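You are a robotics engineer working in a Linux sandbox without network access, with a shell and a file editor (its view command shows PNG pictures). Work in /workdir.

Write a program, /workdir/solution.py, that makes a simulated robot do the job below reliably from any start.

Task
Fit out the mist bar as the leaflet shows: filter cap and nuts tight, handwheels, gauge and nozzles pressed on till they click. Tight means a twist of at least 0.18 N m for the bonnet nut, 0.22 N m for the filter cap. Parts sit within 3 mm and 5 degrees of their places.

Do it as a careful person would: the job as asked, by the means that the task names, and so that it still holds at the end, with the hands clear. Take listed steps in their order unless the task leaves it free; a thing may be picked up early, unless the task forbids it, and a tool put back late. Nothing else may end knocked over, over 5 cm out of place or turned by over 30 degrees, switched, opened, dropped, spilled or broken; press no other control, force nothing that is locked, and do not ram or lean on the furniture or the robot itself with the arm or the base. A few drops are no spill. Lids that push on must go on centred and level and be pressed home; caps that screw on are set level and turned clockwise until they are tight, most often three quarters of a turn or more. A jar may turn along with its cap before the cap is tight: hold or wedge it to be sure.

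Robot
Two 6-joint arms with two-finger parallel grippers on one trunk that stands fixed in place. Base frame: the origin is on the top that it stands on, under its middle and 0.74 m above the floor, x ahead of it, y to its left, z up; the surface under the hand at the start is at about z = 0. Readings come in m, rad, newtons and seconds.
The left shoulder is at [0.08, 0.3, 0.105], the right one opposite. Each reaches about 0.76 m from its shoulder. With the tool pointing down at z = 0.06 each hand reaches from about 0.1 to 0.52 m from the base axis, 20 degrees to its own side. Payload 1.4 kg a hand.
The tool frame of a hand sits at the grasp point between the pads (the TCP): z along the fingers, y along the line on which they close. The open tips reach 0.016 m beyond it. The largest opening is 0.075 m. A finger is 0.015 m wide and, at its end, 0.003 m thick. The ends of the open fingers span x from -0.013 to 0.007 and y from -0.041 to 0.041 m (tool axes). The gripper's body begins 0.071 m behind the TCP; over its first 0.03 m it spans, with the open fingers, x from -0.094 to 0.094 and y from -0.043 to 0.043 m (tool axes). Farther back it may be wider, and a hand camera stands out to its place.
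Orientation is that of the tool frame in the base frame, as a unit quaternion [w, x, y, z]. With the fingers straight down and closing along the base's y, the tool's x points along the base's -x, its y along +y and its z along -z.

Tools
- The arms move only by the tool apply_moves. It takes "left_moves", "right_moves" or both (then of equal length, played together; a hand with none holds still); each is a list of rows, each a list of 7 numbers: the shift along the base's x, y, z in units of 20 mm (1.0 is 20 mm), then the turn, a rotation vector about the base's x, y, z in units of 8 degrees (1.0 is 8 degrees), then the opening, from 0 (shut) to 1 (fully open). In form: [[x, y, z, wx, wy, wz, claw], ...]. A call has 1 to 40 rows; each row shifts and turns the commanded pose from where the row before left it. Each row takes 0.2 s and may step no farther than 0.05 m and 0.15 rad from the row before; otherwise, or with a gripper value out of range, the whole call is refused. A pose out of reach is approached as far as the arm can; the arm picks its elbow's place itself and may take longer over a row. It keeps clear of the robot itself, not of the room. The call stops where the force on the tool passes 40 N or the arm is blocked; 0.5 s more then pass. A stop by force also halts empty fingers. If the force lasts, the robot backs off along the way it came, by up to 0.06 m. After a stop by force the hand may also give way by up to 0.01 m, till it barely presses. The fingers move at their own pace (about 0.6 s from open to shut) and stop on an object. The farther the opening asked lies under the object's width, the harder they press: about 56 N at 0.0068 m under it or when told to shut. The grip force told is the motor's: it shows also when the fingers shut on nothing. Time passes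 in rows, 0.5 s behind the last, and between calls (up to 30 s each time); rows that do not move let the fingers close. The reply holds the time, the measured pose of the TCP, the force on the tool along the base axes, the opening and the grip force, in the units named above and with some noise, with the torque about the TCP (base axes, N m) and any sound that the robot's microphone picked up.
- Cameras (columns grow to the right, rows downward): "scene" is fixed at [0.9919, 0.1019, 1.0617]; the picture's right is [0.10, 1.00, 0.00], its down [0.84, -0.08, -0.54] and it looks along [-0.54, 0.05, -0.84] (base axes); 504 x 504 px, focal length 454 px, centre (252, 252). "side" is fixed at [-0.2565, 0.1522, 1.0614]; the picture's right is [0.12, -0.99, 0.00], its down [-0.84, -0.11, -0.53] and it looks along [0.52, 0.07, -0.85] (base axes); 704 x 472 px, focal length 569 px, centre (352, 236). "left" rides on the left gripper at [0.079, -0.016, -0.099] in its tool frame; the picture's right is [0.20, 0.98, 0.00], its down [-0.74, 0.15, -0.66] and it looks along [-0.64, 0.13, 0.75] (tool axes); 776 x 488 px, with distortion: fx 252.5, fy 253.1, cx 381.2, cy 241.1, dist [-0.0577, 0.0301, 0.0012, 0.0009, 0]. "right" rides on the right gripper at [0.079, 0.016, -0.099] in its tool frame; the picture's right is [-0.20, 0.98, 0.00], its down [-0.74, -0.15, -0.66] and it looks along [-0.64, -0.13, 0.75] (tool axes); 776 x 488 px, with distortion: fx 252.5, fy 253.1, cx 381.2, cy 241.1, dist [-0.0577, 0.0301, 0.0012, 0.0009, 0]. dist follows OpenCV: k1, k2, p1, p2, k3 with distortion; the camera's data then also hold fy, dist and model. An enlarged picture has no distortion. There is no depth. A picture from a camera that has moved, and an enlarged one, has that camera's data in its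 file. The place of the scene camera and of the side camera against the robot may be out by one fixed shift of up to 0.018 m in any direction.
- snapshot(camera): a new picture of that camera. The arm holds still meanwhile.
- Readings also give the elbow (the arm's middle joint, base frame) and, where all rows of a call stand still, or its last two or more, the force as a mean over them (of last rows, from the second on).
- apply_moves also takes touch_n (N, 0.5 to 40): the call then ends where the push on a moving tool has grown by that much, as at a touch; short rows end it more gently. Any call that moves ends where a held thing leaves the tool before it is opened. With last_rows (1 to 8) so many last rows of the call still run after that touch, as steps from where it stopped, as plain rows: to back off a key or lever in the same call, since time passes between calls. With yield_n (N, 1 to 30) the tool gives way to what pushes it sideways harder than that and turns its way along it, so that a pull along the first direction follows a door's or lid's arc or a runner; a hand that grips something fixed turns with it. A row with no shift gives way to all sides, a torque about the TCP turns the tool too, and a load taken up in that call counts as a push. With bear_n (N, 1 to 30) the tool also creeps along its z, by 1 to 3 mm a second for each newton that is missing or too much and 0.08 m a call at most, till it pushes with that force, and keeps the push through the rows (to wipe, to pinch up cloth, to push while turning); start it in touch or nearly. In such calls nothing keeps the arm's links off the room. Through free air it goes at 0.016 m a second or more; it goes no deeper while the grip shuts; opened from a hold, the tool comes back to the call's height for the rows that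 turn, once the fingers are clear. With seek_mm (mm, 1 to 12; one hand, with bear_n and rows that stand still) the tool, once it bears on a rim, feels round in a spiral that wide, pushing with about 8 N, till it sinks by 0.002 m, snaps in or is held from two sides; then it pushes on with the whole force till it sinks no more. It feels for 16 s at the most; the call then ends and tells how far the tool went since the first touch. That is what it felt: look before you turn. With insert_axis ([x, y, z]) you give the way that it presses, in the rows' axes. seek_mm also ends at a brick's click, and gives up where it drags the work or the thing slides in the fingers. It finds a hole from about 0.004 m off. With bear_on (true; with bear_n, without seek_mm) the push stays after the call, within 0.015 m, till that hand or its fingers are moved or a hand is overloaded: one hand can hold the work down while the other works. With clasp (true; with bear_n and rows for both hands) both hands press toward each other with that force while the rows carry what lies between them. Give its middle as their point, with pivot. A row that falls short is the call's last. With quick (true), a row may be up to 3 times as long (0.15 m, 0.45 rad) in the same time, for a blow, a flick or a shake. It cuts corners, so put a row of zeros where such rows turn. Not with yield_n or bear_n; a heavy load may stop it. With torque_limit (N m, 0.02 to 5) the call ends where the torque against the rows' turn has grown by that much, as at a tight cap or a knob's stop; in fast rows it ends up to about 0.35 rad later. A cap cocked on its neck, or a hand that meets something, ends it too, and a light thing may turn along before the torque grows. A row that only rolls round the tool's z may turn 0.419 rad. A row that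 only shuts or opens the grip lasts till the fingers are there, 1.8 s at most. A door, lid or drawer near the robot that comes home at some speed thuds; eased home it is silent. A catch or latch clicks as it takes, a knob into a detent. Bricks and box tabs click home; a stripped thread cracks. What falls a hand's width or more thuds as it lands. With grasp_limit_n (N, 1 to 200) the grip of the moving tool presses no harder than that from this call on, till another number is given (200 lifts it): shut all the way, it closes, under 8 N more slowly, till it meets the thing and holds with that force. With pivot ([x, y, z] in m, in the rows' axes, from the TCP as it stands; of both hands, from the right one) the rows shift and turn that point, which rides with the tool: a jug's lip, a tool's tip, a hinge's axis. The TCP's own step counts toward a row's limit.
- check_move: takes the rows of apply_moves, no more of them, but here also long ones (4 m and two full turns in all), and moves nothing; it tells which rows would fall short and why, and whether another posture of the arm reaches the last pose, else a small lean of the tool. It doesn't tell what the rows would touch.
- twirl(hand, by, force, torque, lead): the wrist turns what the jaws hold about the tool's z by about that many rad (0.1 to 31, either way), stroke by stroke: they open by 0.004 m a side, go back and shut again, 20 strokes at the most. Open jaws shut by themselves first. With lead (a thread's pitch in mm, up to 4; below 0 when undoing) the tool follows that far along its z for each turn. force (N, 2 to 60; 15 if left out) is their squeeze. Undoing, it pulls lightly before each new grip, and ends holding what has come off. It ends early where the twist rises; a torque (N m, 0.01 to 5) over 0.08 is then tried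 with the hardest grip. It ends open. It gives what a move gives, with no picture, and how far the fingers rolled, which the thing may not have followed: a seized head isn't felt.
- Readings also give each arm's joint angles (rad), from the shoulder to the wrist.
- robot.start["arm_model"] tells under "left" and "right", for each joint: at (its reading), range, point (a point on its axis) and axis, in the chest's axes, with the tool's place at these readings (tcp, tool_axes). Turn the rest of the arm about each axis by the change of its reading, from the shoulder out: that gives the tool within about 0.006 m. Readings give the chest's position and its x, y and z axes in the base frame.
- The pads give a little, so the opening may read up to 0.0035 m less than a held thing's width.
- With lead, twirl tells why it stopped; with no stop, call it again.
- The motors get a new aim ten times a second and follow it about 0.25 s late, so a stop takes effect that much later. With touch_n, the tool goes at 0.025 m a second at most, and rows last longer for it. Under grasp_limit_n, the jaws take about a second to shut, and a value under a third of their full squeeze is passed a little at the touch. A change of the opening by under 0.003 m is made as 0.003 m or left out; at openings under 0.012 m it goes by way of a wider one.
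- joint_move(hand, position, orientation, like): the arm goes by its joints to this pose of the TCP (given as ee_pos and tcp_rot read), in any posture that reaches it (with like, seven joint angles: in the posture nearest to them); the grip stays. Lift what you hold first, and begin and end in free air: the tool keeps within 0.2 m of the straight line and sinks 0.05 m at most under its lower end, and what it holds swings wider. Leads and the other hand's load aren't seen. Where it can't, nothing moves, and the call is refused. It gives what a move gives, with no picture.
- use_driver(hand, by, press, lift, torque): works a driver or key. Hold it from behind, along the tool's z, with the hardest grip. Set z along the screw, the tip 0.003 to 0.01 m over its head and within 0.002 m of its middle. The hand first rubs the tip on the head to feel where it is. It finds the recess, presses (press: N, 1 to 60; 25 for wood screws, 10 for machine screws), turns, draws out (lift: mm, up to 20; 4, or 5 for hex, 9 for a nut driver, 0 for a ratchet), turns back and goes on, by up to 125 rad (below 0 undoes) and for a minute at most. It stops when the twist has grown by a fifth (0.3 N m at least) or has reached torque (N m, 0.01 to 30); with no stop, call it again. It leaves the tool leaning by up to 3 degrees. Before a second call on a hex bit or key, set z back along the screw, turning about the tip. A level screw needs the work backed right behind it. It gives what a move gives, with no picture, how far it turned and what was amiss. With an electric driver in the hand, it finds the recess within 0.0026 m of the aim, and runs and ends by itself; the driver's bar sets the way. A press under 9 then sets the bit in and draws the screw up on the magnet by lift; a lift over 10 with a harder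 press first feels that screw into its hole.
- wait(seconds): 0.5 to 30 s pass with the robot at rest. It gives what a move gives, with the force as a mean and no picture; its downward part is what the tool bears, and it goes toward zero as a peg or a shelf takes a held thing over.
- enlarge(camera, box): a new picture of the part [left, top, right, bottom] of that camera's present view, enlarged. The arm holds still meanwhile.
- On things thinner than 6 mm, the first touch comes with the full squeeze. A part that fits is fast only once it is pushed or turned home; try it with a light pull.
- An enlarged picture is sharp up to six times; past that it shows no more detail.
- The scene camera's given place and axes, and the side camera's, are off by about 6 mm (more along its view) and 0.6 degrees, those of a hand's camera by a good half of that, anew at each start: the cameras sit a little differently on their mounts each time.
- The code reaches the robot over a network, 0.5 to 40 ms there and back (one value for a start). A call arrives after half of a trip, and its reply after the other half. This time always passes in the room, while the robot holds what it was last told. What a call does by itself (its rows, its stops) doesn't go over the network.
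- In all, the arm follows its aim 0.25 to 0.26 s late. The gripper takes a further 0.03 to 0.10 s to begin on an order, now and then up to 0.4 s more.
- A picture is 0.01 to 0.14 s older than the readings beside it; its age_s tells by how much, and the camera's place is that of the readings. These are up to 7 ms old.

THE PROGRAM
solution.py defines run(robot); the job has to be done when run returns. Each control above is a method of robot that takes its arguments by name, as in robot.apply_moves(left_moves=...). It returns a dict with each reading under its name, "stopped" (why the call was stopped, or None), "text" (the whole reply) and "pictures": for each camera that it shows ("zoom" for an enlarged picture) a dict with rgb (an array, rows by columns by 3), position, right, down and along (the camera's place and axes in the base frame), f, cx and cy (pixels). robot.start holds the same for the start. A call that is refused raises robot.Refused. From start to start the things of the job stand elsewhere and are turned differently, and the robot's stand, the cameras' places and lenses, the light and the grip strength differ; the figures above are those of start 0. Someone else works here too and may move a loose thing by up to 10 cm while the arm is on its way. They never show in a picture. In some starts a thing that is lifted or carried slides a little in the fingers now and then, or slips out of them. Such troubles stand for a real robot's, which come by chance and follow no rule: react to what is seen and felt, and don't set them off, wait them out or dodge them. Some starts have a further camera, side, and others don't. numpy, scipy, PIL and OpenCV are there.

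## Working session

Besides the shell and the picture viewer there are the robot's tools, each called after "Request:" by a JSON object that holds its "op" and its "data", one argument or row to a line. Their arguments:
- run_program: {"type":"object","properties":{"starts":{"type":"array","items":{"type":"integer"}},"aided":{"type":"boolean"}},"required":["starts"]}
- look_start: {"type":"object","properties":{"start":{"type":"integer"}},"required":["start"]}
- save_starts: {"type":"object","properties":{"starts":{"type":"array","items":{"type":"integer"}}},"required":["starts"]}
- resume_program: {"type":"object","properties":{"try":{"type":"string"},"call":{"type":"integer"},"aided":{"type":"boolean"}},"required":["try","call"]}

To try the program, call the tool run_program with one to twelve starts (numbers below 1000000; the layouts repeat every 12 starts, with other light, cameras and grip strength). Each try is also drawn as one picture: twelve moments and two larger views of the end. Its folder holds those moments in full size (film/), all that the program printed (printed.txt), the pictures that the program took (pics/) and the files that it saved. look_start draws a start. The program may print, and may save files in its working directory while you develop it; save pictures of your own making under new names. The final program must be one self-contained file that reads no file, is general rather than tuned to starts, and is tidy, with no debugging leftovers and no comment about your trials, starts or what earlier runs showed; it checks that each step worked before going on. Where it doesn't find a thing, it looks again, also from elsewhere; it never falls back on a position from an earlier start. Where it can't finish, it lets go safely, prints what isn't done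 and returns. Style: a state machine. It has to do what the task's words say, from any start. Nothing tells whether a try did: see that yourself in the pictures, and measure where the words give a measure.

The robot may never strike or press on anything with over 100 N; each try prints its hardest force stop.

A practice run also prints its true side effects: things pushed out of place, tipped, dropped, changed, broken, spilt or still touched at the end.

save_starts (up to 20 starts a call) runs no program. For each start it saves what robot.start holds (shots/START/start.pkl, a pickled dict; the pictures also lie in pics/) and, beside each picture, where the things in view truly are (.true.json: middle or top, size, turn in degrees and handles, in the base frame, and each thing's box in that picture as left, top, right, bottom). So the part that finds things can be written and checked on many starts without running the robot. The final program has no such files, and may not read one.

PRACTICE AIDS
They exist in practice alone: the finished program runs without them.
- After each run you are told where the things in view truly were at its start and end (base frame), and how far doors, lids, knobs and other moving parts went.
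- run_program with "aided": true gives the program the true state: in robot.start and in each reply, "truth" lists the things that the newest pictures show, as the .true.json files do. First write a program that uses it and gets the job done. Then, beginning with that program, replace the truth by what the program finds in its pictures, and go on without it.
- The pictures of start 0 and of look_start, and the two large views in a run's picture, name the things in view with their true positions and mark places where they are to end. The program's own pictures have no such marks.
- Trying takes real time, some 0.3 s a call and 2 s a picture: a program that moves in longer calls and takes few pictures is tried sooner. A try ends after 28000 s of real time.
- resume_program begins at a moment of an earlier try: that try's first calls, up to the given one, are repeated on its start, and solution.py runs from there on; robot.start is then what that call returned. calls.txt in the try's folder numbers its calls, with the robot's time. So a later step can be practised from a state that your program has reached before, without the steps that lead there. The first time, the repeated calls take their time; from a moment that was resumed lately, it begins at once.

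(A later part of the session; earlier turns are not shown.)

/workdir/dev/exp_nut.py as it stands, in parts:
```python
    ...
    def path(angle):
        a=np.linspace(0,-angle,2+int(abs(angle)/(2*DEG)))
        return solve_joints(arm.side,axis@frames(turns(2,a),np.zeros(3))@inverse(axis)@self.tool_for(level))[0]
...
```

View /workdir/v/m.png

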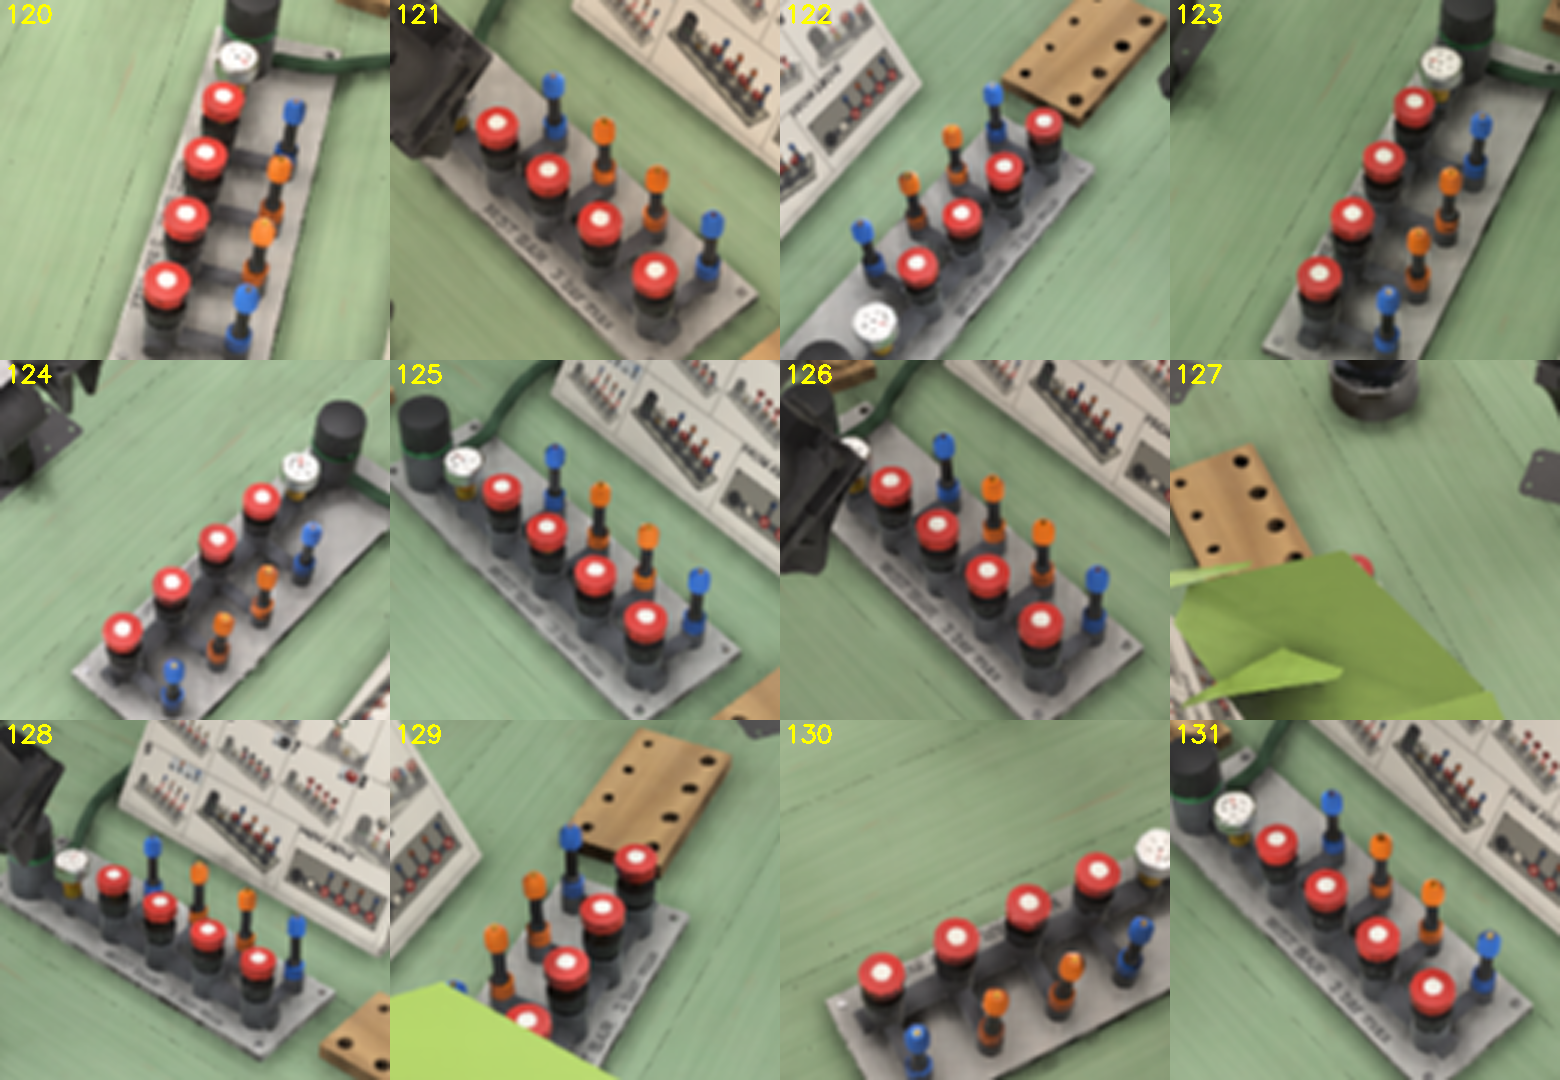

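```bash
cd /workdir && ls runs | grep '^072' && ls runs/072_start120 && for d in runs/072_start*; do [ -d $d ] && echo "== $d" && cat $d/printed.txt | tail -5; done; grep -nE "open\(|imwrite|pickle|truth|#D|note\(" solution.py
```

```text
072_start120
072_start121
072_start122
072_start123
072_start124
072_start125
072_start126
072_start127
072_start128
072_start129
072_start130
072_start131
calls.txt
film
film.png
pics
printed.txt
solution.py
== runs/072_start120
All parts are fitted.
== runs/072_start121
All parts are fitted.
== runs/072_start122
All parts are fitted.
== runs/072_start123
All parts are fitted.
== runs/072_start124
All parts are fitted.
== runs/072_start125
All parts are fitted.
== runs/072_start126
All parts are fitted.
== runs/072_start127
All parts are fitted.
== runs/072_start128
All parts are fitted.
== runs/072_start129
All parts are fitted.
== runs/072_start130
All parts are fitted.
== runs/072_start131
All parts are fitted.
```

```bash
cd /workdir && for s in 121 122 126 127 128 129 130; do echo "== $s"; ls runs/072_start$s/film | tr '\n' ' '; echo; ls runs/072_start$s/pics | grep -v json | tail -6 | tr '\n' ' '; echo; ls runs/072_start$s/pics | wc -l; tail -4 runs/072_start$s/calls.txt | cut -c1-160; done
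```

```text
== 121
00_0s.png 01_68s.png 02_156s.png 03_236s.png 04_371s.png 05_593s.png 06_907s.png 07_1188s.png 08_1468s.png 09_1718s.png 10_2116s.png 11_2610s.png 
967_zoom.png 971_zoom.png 981_zoom.png 983_zoom.png 984_zoom.png 986_zoom.png 
414
1358 2603.7 s apply_moves
1359 2606.1 s apply_moves
1360 2606.1 s enlarge
1361 2610.1 s apply_moves
== 122
00_0s.png 01_60s.png 02_141s.png 03_294s.png 04_453s.png 05_689s.png 06_948s.png 07_1167s.png 08_1449s.png 09_1985s.png 10_2457s.png 11_2885s.png 
895_zoom.png 900_zoom.png 909_zoom.png 912_zoom.png 913_zoom.png 916_zoom.png 
450
1580 2878.4 s apply_moves
1581 2881.0 s apply_moves
1582 2881.0 s enlarge
1583 2885.3 s apply_moves
== 126
00_0s.png 01_69s.png 02_161s.png 03_242s.png 04_373s.png 05_580s.png 06_880s.png 07_1158s.png 08_1427s.png 09_1671s.png 10_2058s.png 11_2436s.png 
972_zoom.png 974_zoom.png 975_zoom.png 977_zoom.png 991_zoom.png 995_zoom.png 
352
1270 2430.4 s apply_moves
1271 2432.8 s apply_moves
1272 2432.8 s enlarge
1273 2436.4 s apply_moves
== 127
00_0s.png 01_59s.png 02_143s.png 03_248s.png 04_387s.png 05_600s.png 06_914s.png 07_1130s.png 08_1394s.png 09_1714s.png 10_2110s.png 11_2552s.png 
959_zoom.png 964_zoom.png 974_zoom.png 976_zoom.png 977_zoom.png 996_zoom.png 
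368
1387 2545.6 s apply_moves
1388 2548.1 s apply_moves
1389 2548.1 s enlarge
1390 2552.2 s apply_moves
== 128
00_0s.png 01_70s.png 02_153s.png 03_259s.png 04_398s.png 05_636s.png 06_881s.png 07_1147s.png 08_1411s.png 09_1741s.png 10_2139s.png 11_2564s.png 
956_zoom.png 975_zoom.png 980_zoom.png 988_zoom.png 990_zoom.png 991_zoom.png 
394
1412 2558.0 s apply_moves
1413 2560.3 s apply_moves
1414 2560.3 s enlarge
1415 2564.1 s apply_moves
== 129
00_0s.png 01_68s.png 02_159s.png 03_261s.png 04_404s.png 05_614s.png 06_943s.png 07_1230s.png 08_1515s.png 09_1774s.png 10_2193s.png 11_2570s.png 
951_zoom.png 971_zoom.png 975_zoom.png 984_zoom.png 986_zoom.png 987_zoom.png 
364
1332 2563.5 s apply_moves
1333 2565.8 s apply_moves
1334 2565.9 s enlarge
1335 2570.1 s apply_moves
== 130
00_0s.png 01_72s.png 02_164s.png 03_246s.png 04_376s.png 05_600s.png 06_929s.png 07_1209s.png 08_1492s.png 09_1747s.png 10_2156s.png 11_2619s.png 
962_zoom.png 963_zoom.png 985_zoom.png 989_zoom.png 997_zoom.png 999_zoom.png 
378
1422 2611.8 s apply_moves
1423 2614.5 s apply_moves
1424 2614.6 s enlarge
1425 2619.0 s apply_moves
```

View /workdir/runs/072_start127/film.png

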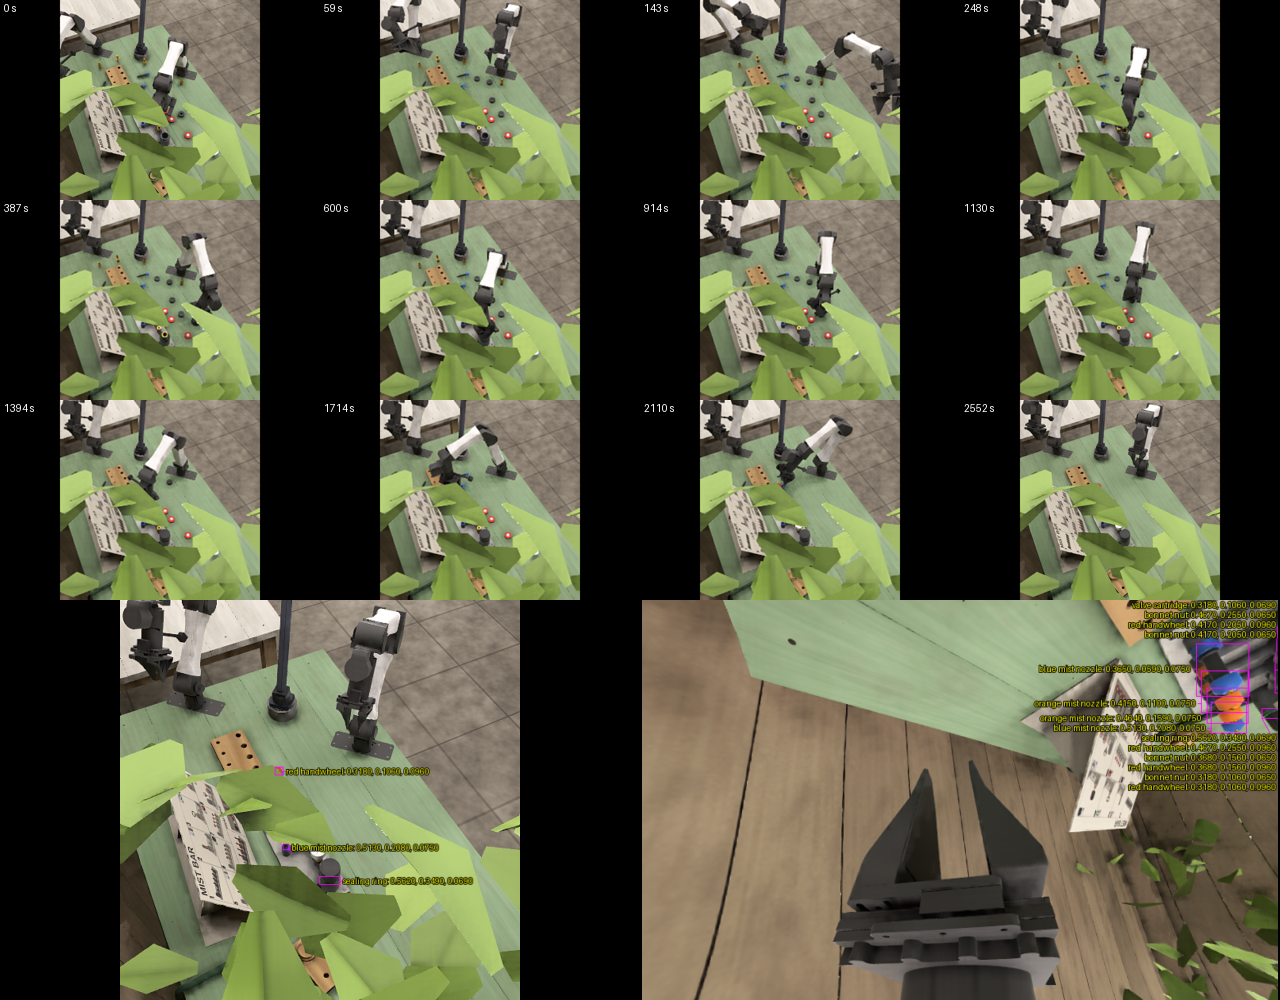

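```bash
cd /workdir && cat > dev/last_pics.py <<'EOF'
import sys,glob,os,numpy as np,cv2
rows=[]
for s in sys.argv[2:]:
    fs=sorted(glob.glob(f'/workdir/runs/{sys.argv[1]}_start{s}/pics/*.png'),key=lambda f:int(os.path.basename(f).split('_')[0]))
    hand=[f for f in fs if 'zoom' not in f]
    print(s,len(fs),[os.path.basename(f) for f in hand[-8:]],[os.path.basename(f) for f in fs[-6:]],cv2.imread(fs[-1]).shape)
    t=[]
    for f in fs[-5:]:
        im=cv2.imread(f); k=min(380/im.shape[1],280/im.shape[0]); im=cv2.resize(im,None,fx=k,fy=k,interpolation=cv2.INTER_AREA)
        c=np.zeros((280,380,3),np.uint8); c[:im.shape[0],:im.shape[1]]=im[:280,:380]
        cv2.putText(c,s+' '+os.path.basename(f)[:-4],(4,18),0,0.55,(0,255,255),2); t.append(c)
    rows.append(np.hstack(t))
cv2.imwrite('/workdir/v/last_pics.png',np.vstack(rows))
EOF
python dev/last_pics.py 072 121 126 127 128 129
```

```text
121 207 ['000_scene.png', '000_left.png', '000_right.png', '000_side.png'] ['1395_zoom.png', '1401_zoom.png', '1403_zoom.png', '1404_zoom.png', '1406_zoom.png', '1425_zoom.png'] (487, 776, 3)
126 176 ['000_scene.png', '000_left.png', '000_right.png', '000_side.png'] ['1306_zoom.png', '1314_zoom.png', '1318_zoom.png', '1319_zoom.png', '1321_zoom.png', '1337_zoom.png'] (487, 776, 3)
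127 184 ['000_scene.png', '000_left.png', '000_right.png', '000_side.png'] ['1415_zoom.png', '1424_zoom.png', '1431_zoom.png', '1433_zoom.png', '1434_zoom.png', '1456_zoom.png'] (487, 776, 3)
128 197 ['000_scene.png', '000_left.png', '000_right.png', '000_side.png'] ['1439_zoom.png', '1444_zoom.png', '1455_zoom.png', '1458_zoom.png', '1459_zoom.png', '1480_zoom.png'] (487, 776, 3)
129 182 ['000_scene.png', '000_left.png', '000_right.png', '000_side.png'] ['1361_zoom.png', '1372_zoom.png', '1375_zoom.png', '1376_zoom.png', '1378_zoom.png', '1399_zoom.png'] (487, 776, 3)
```

View /workdir/v/last_pics.png

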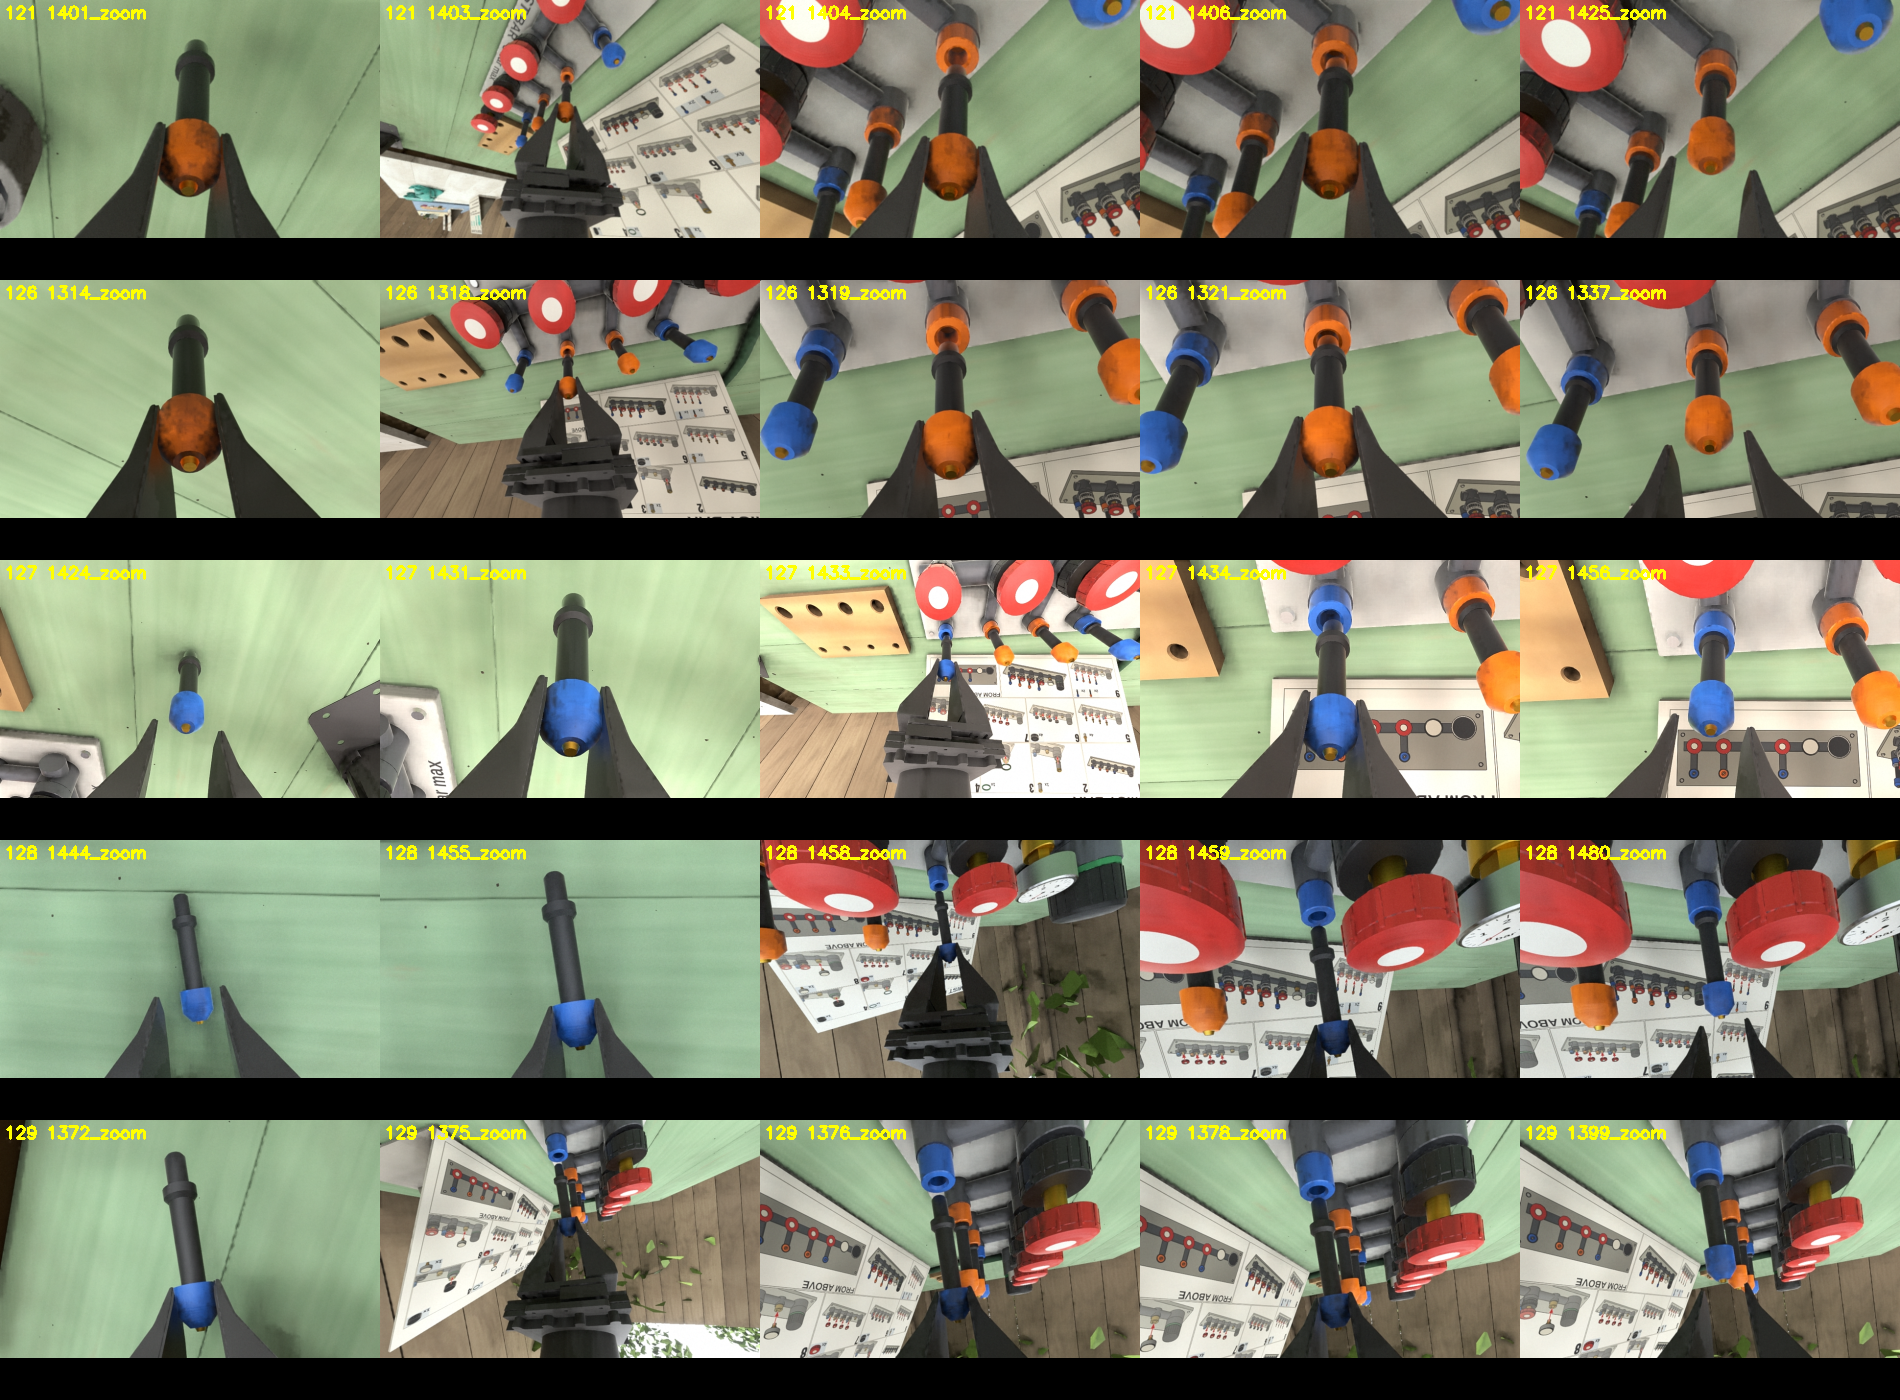

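```bash
cd /workdir && cat > dev/gauge_pics.py <<'EOF'
"""late hand pictures that show most of the green sealing ring under the cap"""
import sys,glob,os,numpy as np,cv2
rows=[]
for s in sys.argv[2:]:
    fs=sorted(glob.glob(f'/workdir/runs/{sys.argv[1]}_start{s}/pics/*.png'),key=lambda f:int(os.path.basename(f).split('_')[0]))
    late=fs[-62:]
    sc=[]
    for f in late:
        h=cv2.cvtColor(cv2.imread(f),cv2.COLOR_BGR2HSV)
        sc.append(int(((h[...,0]>55)&(h[...,0]<85)&(h[...,1]>140)&(h[...,2]>60)).sum()))
    idx=sorted(np.argsort(sc)[-4:])
    t=[]
    for i in idx:
        f=late[i]; im=cv2.imread(f); k=min(480/im.shape[1],302/im.shape[0]); im=cv2.resize(im,None,fx=k,fy=k,interpolation=cv2.INTER_AREA)
        c=np.zeros((304,482,3),np.uint8); c[:im.shape[0],:im.shape[1]]=im
        cv2.putText(c,s+' '+os.path.basename(f)[:-4],(4,18),0,0.55,(0,255,255),2); t.append(c)
    rows.append(np.hstack(t))
cv2.imwrite('/workdir/v/gauge_pics.png',np.vstack(rows))
EOF
python dev/gauge_pics.py 072 121 122 126 127 129 130
```

```text
(no output)
```

View /workdir/v/gauge_pics.png

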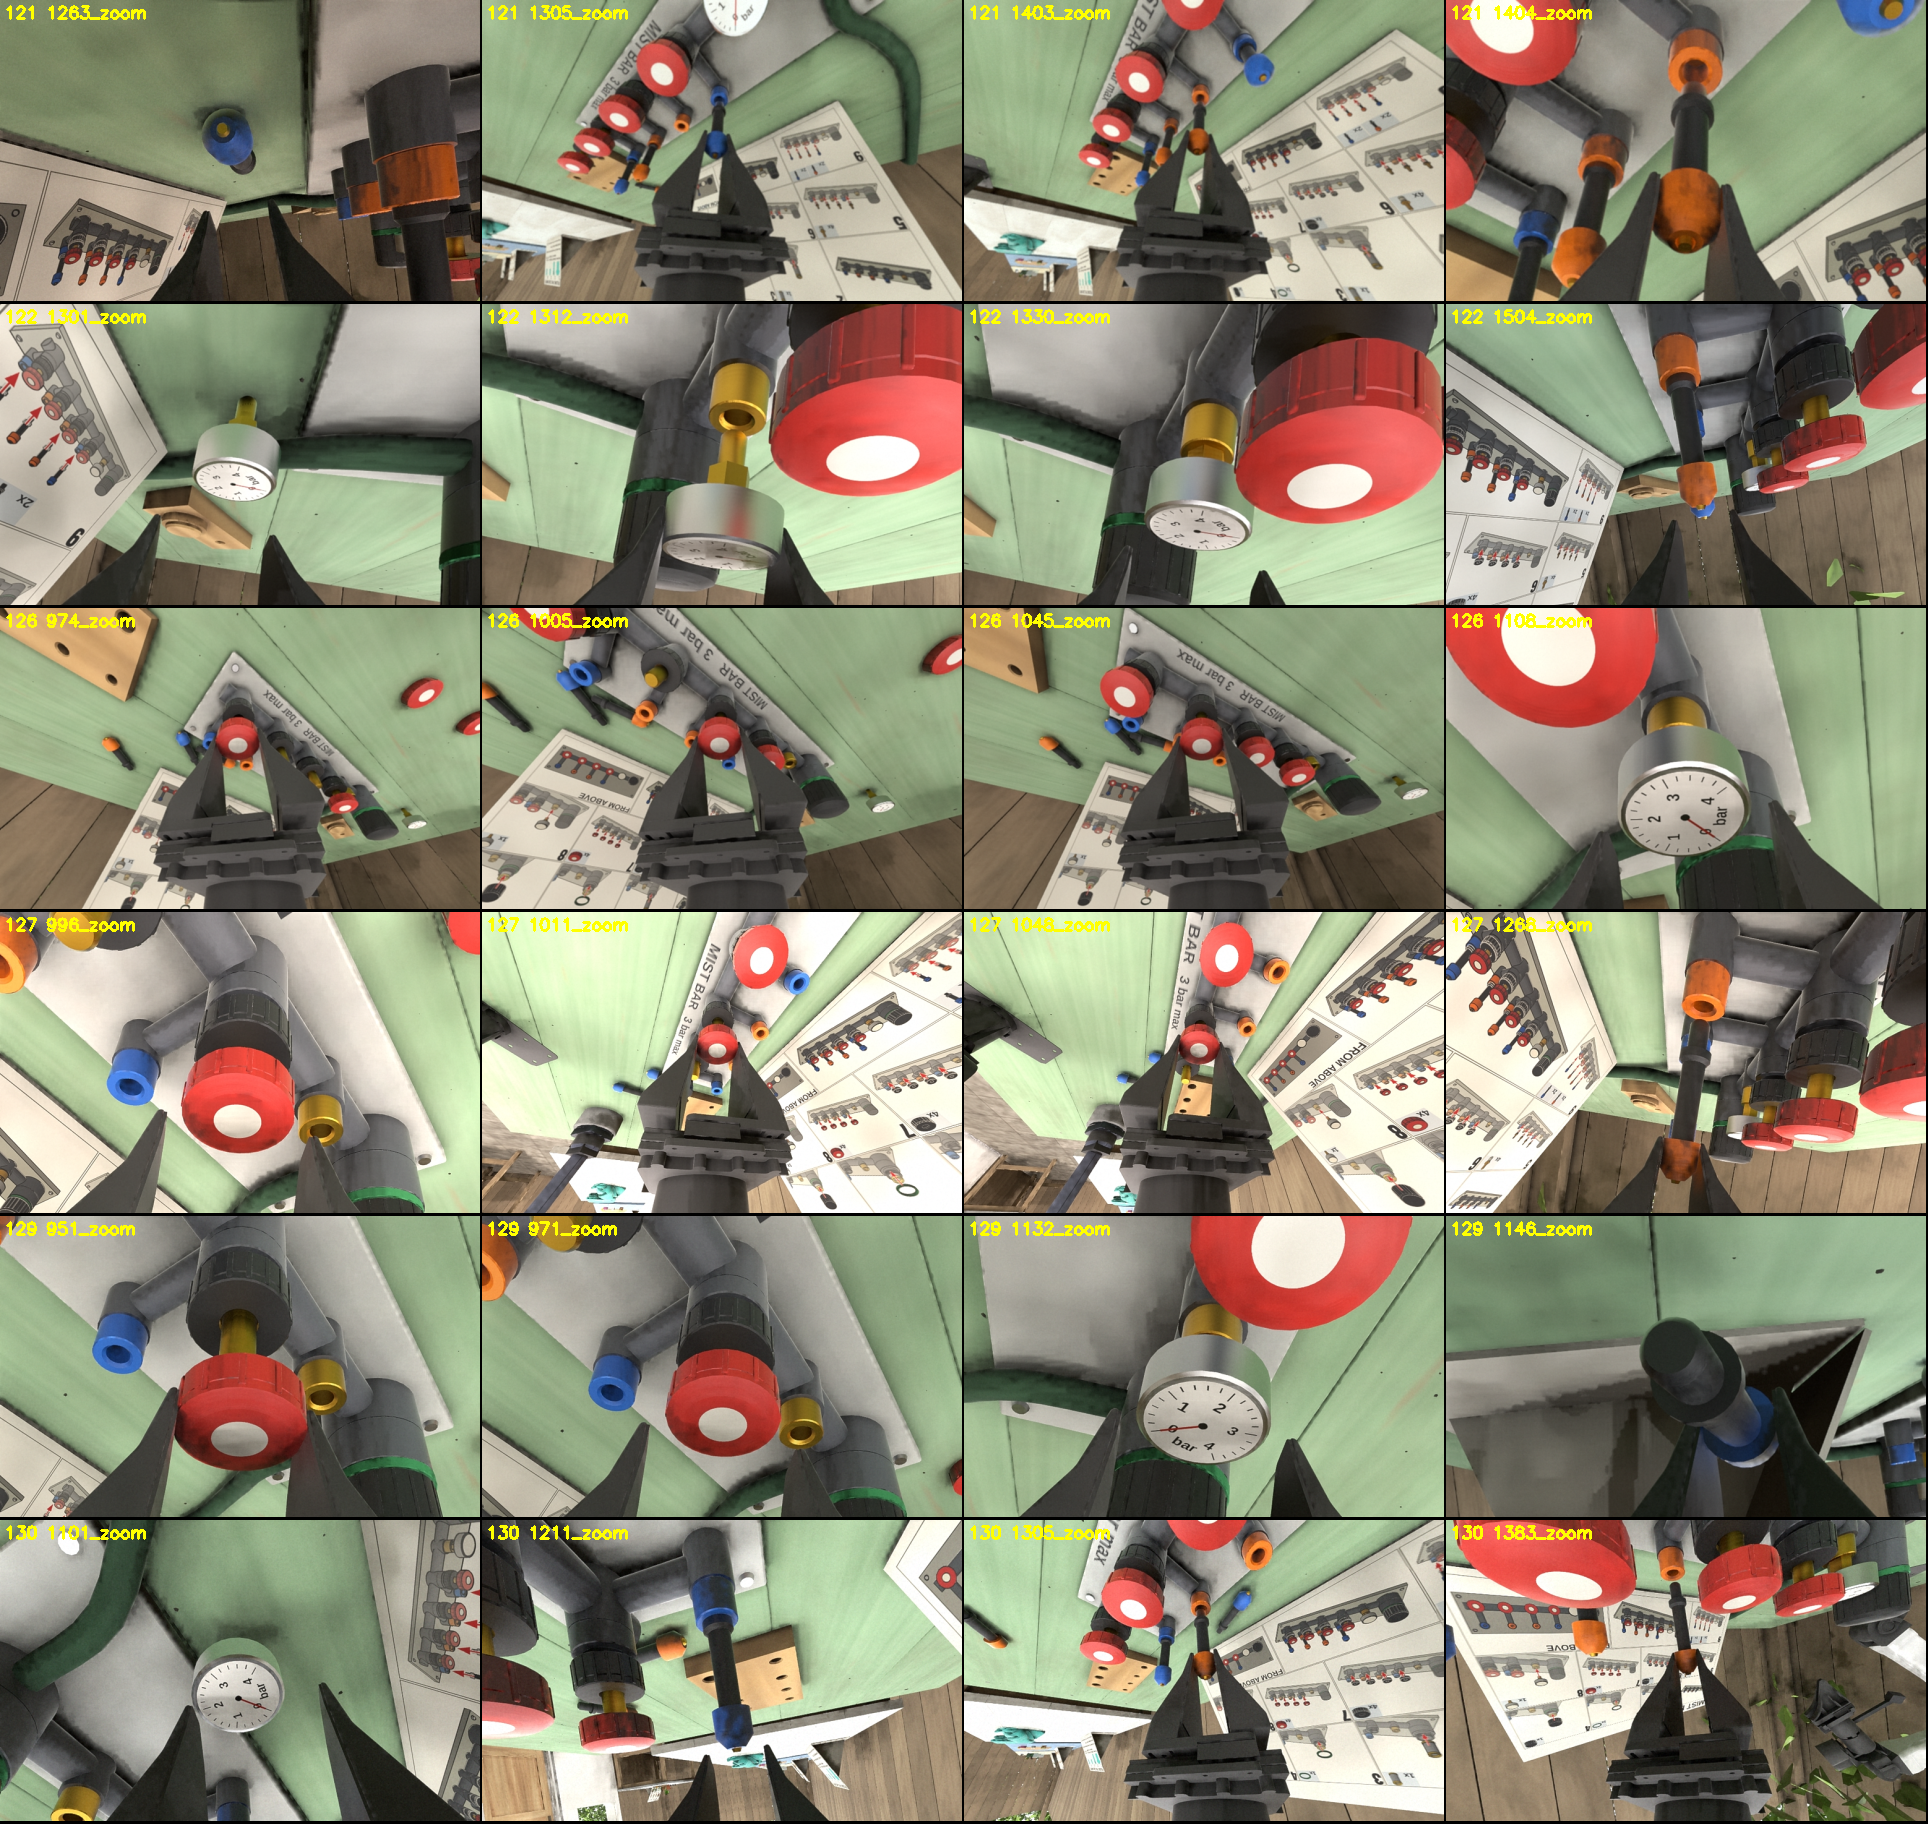

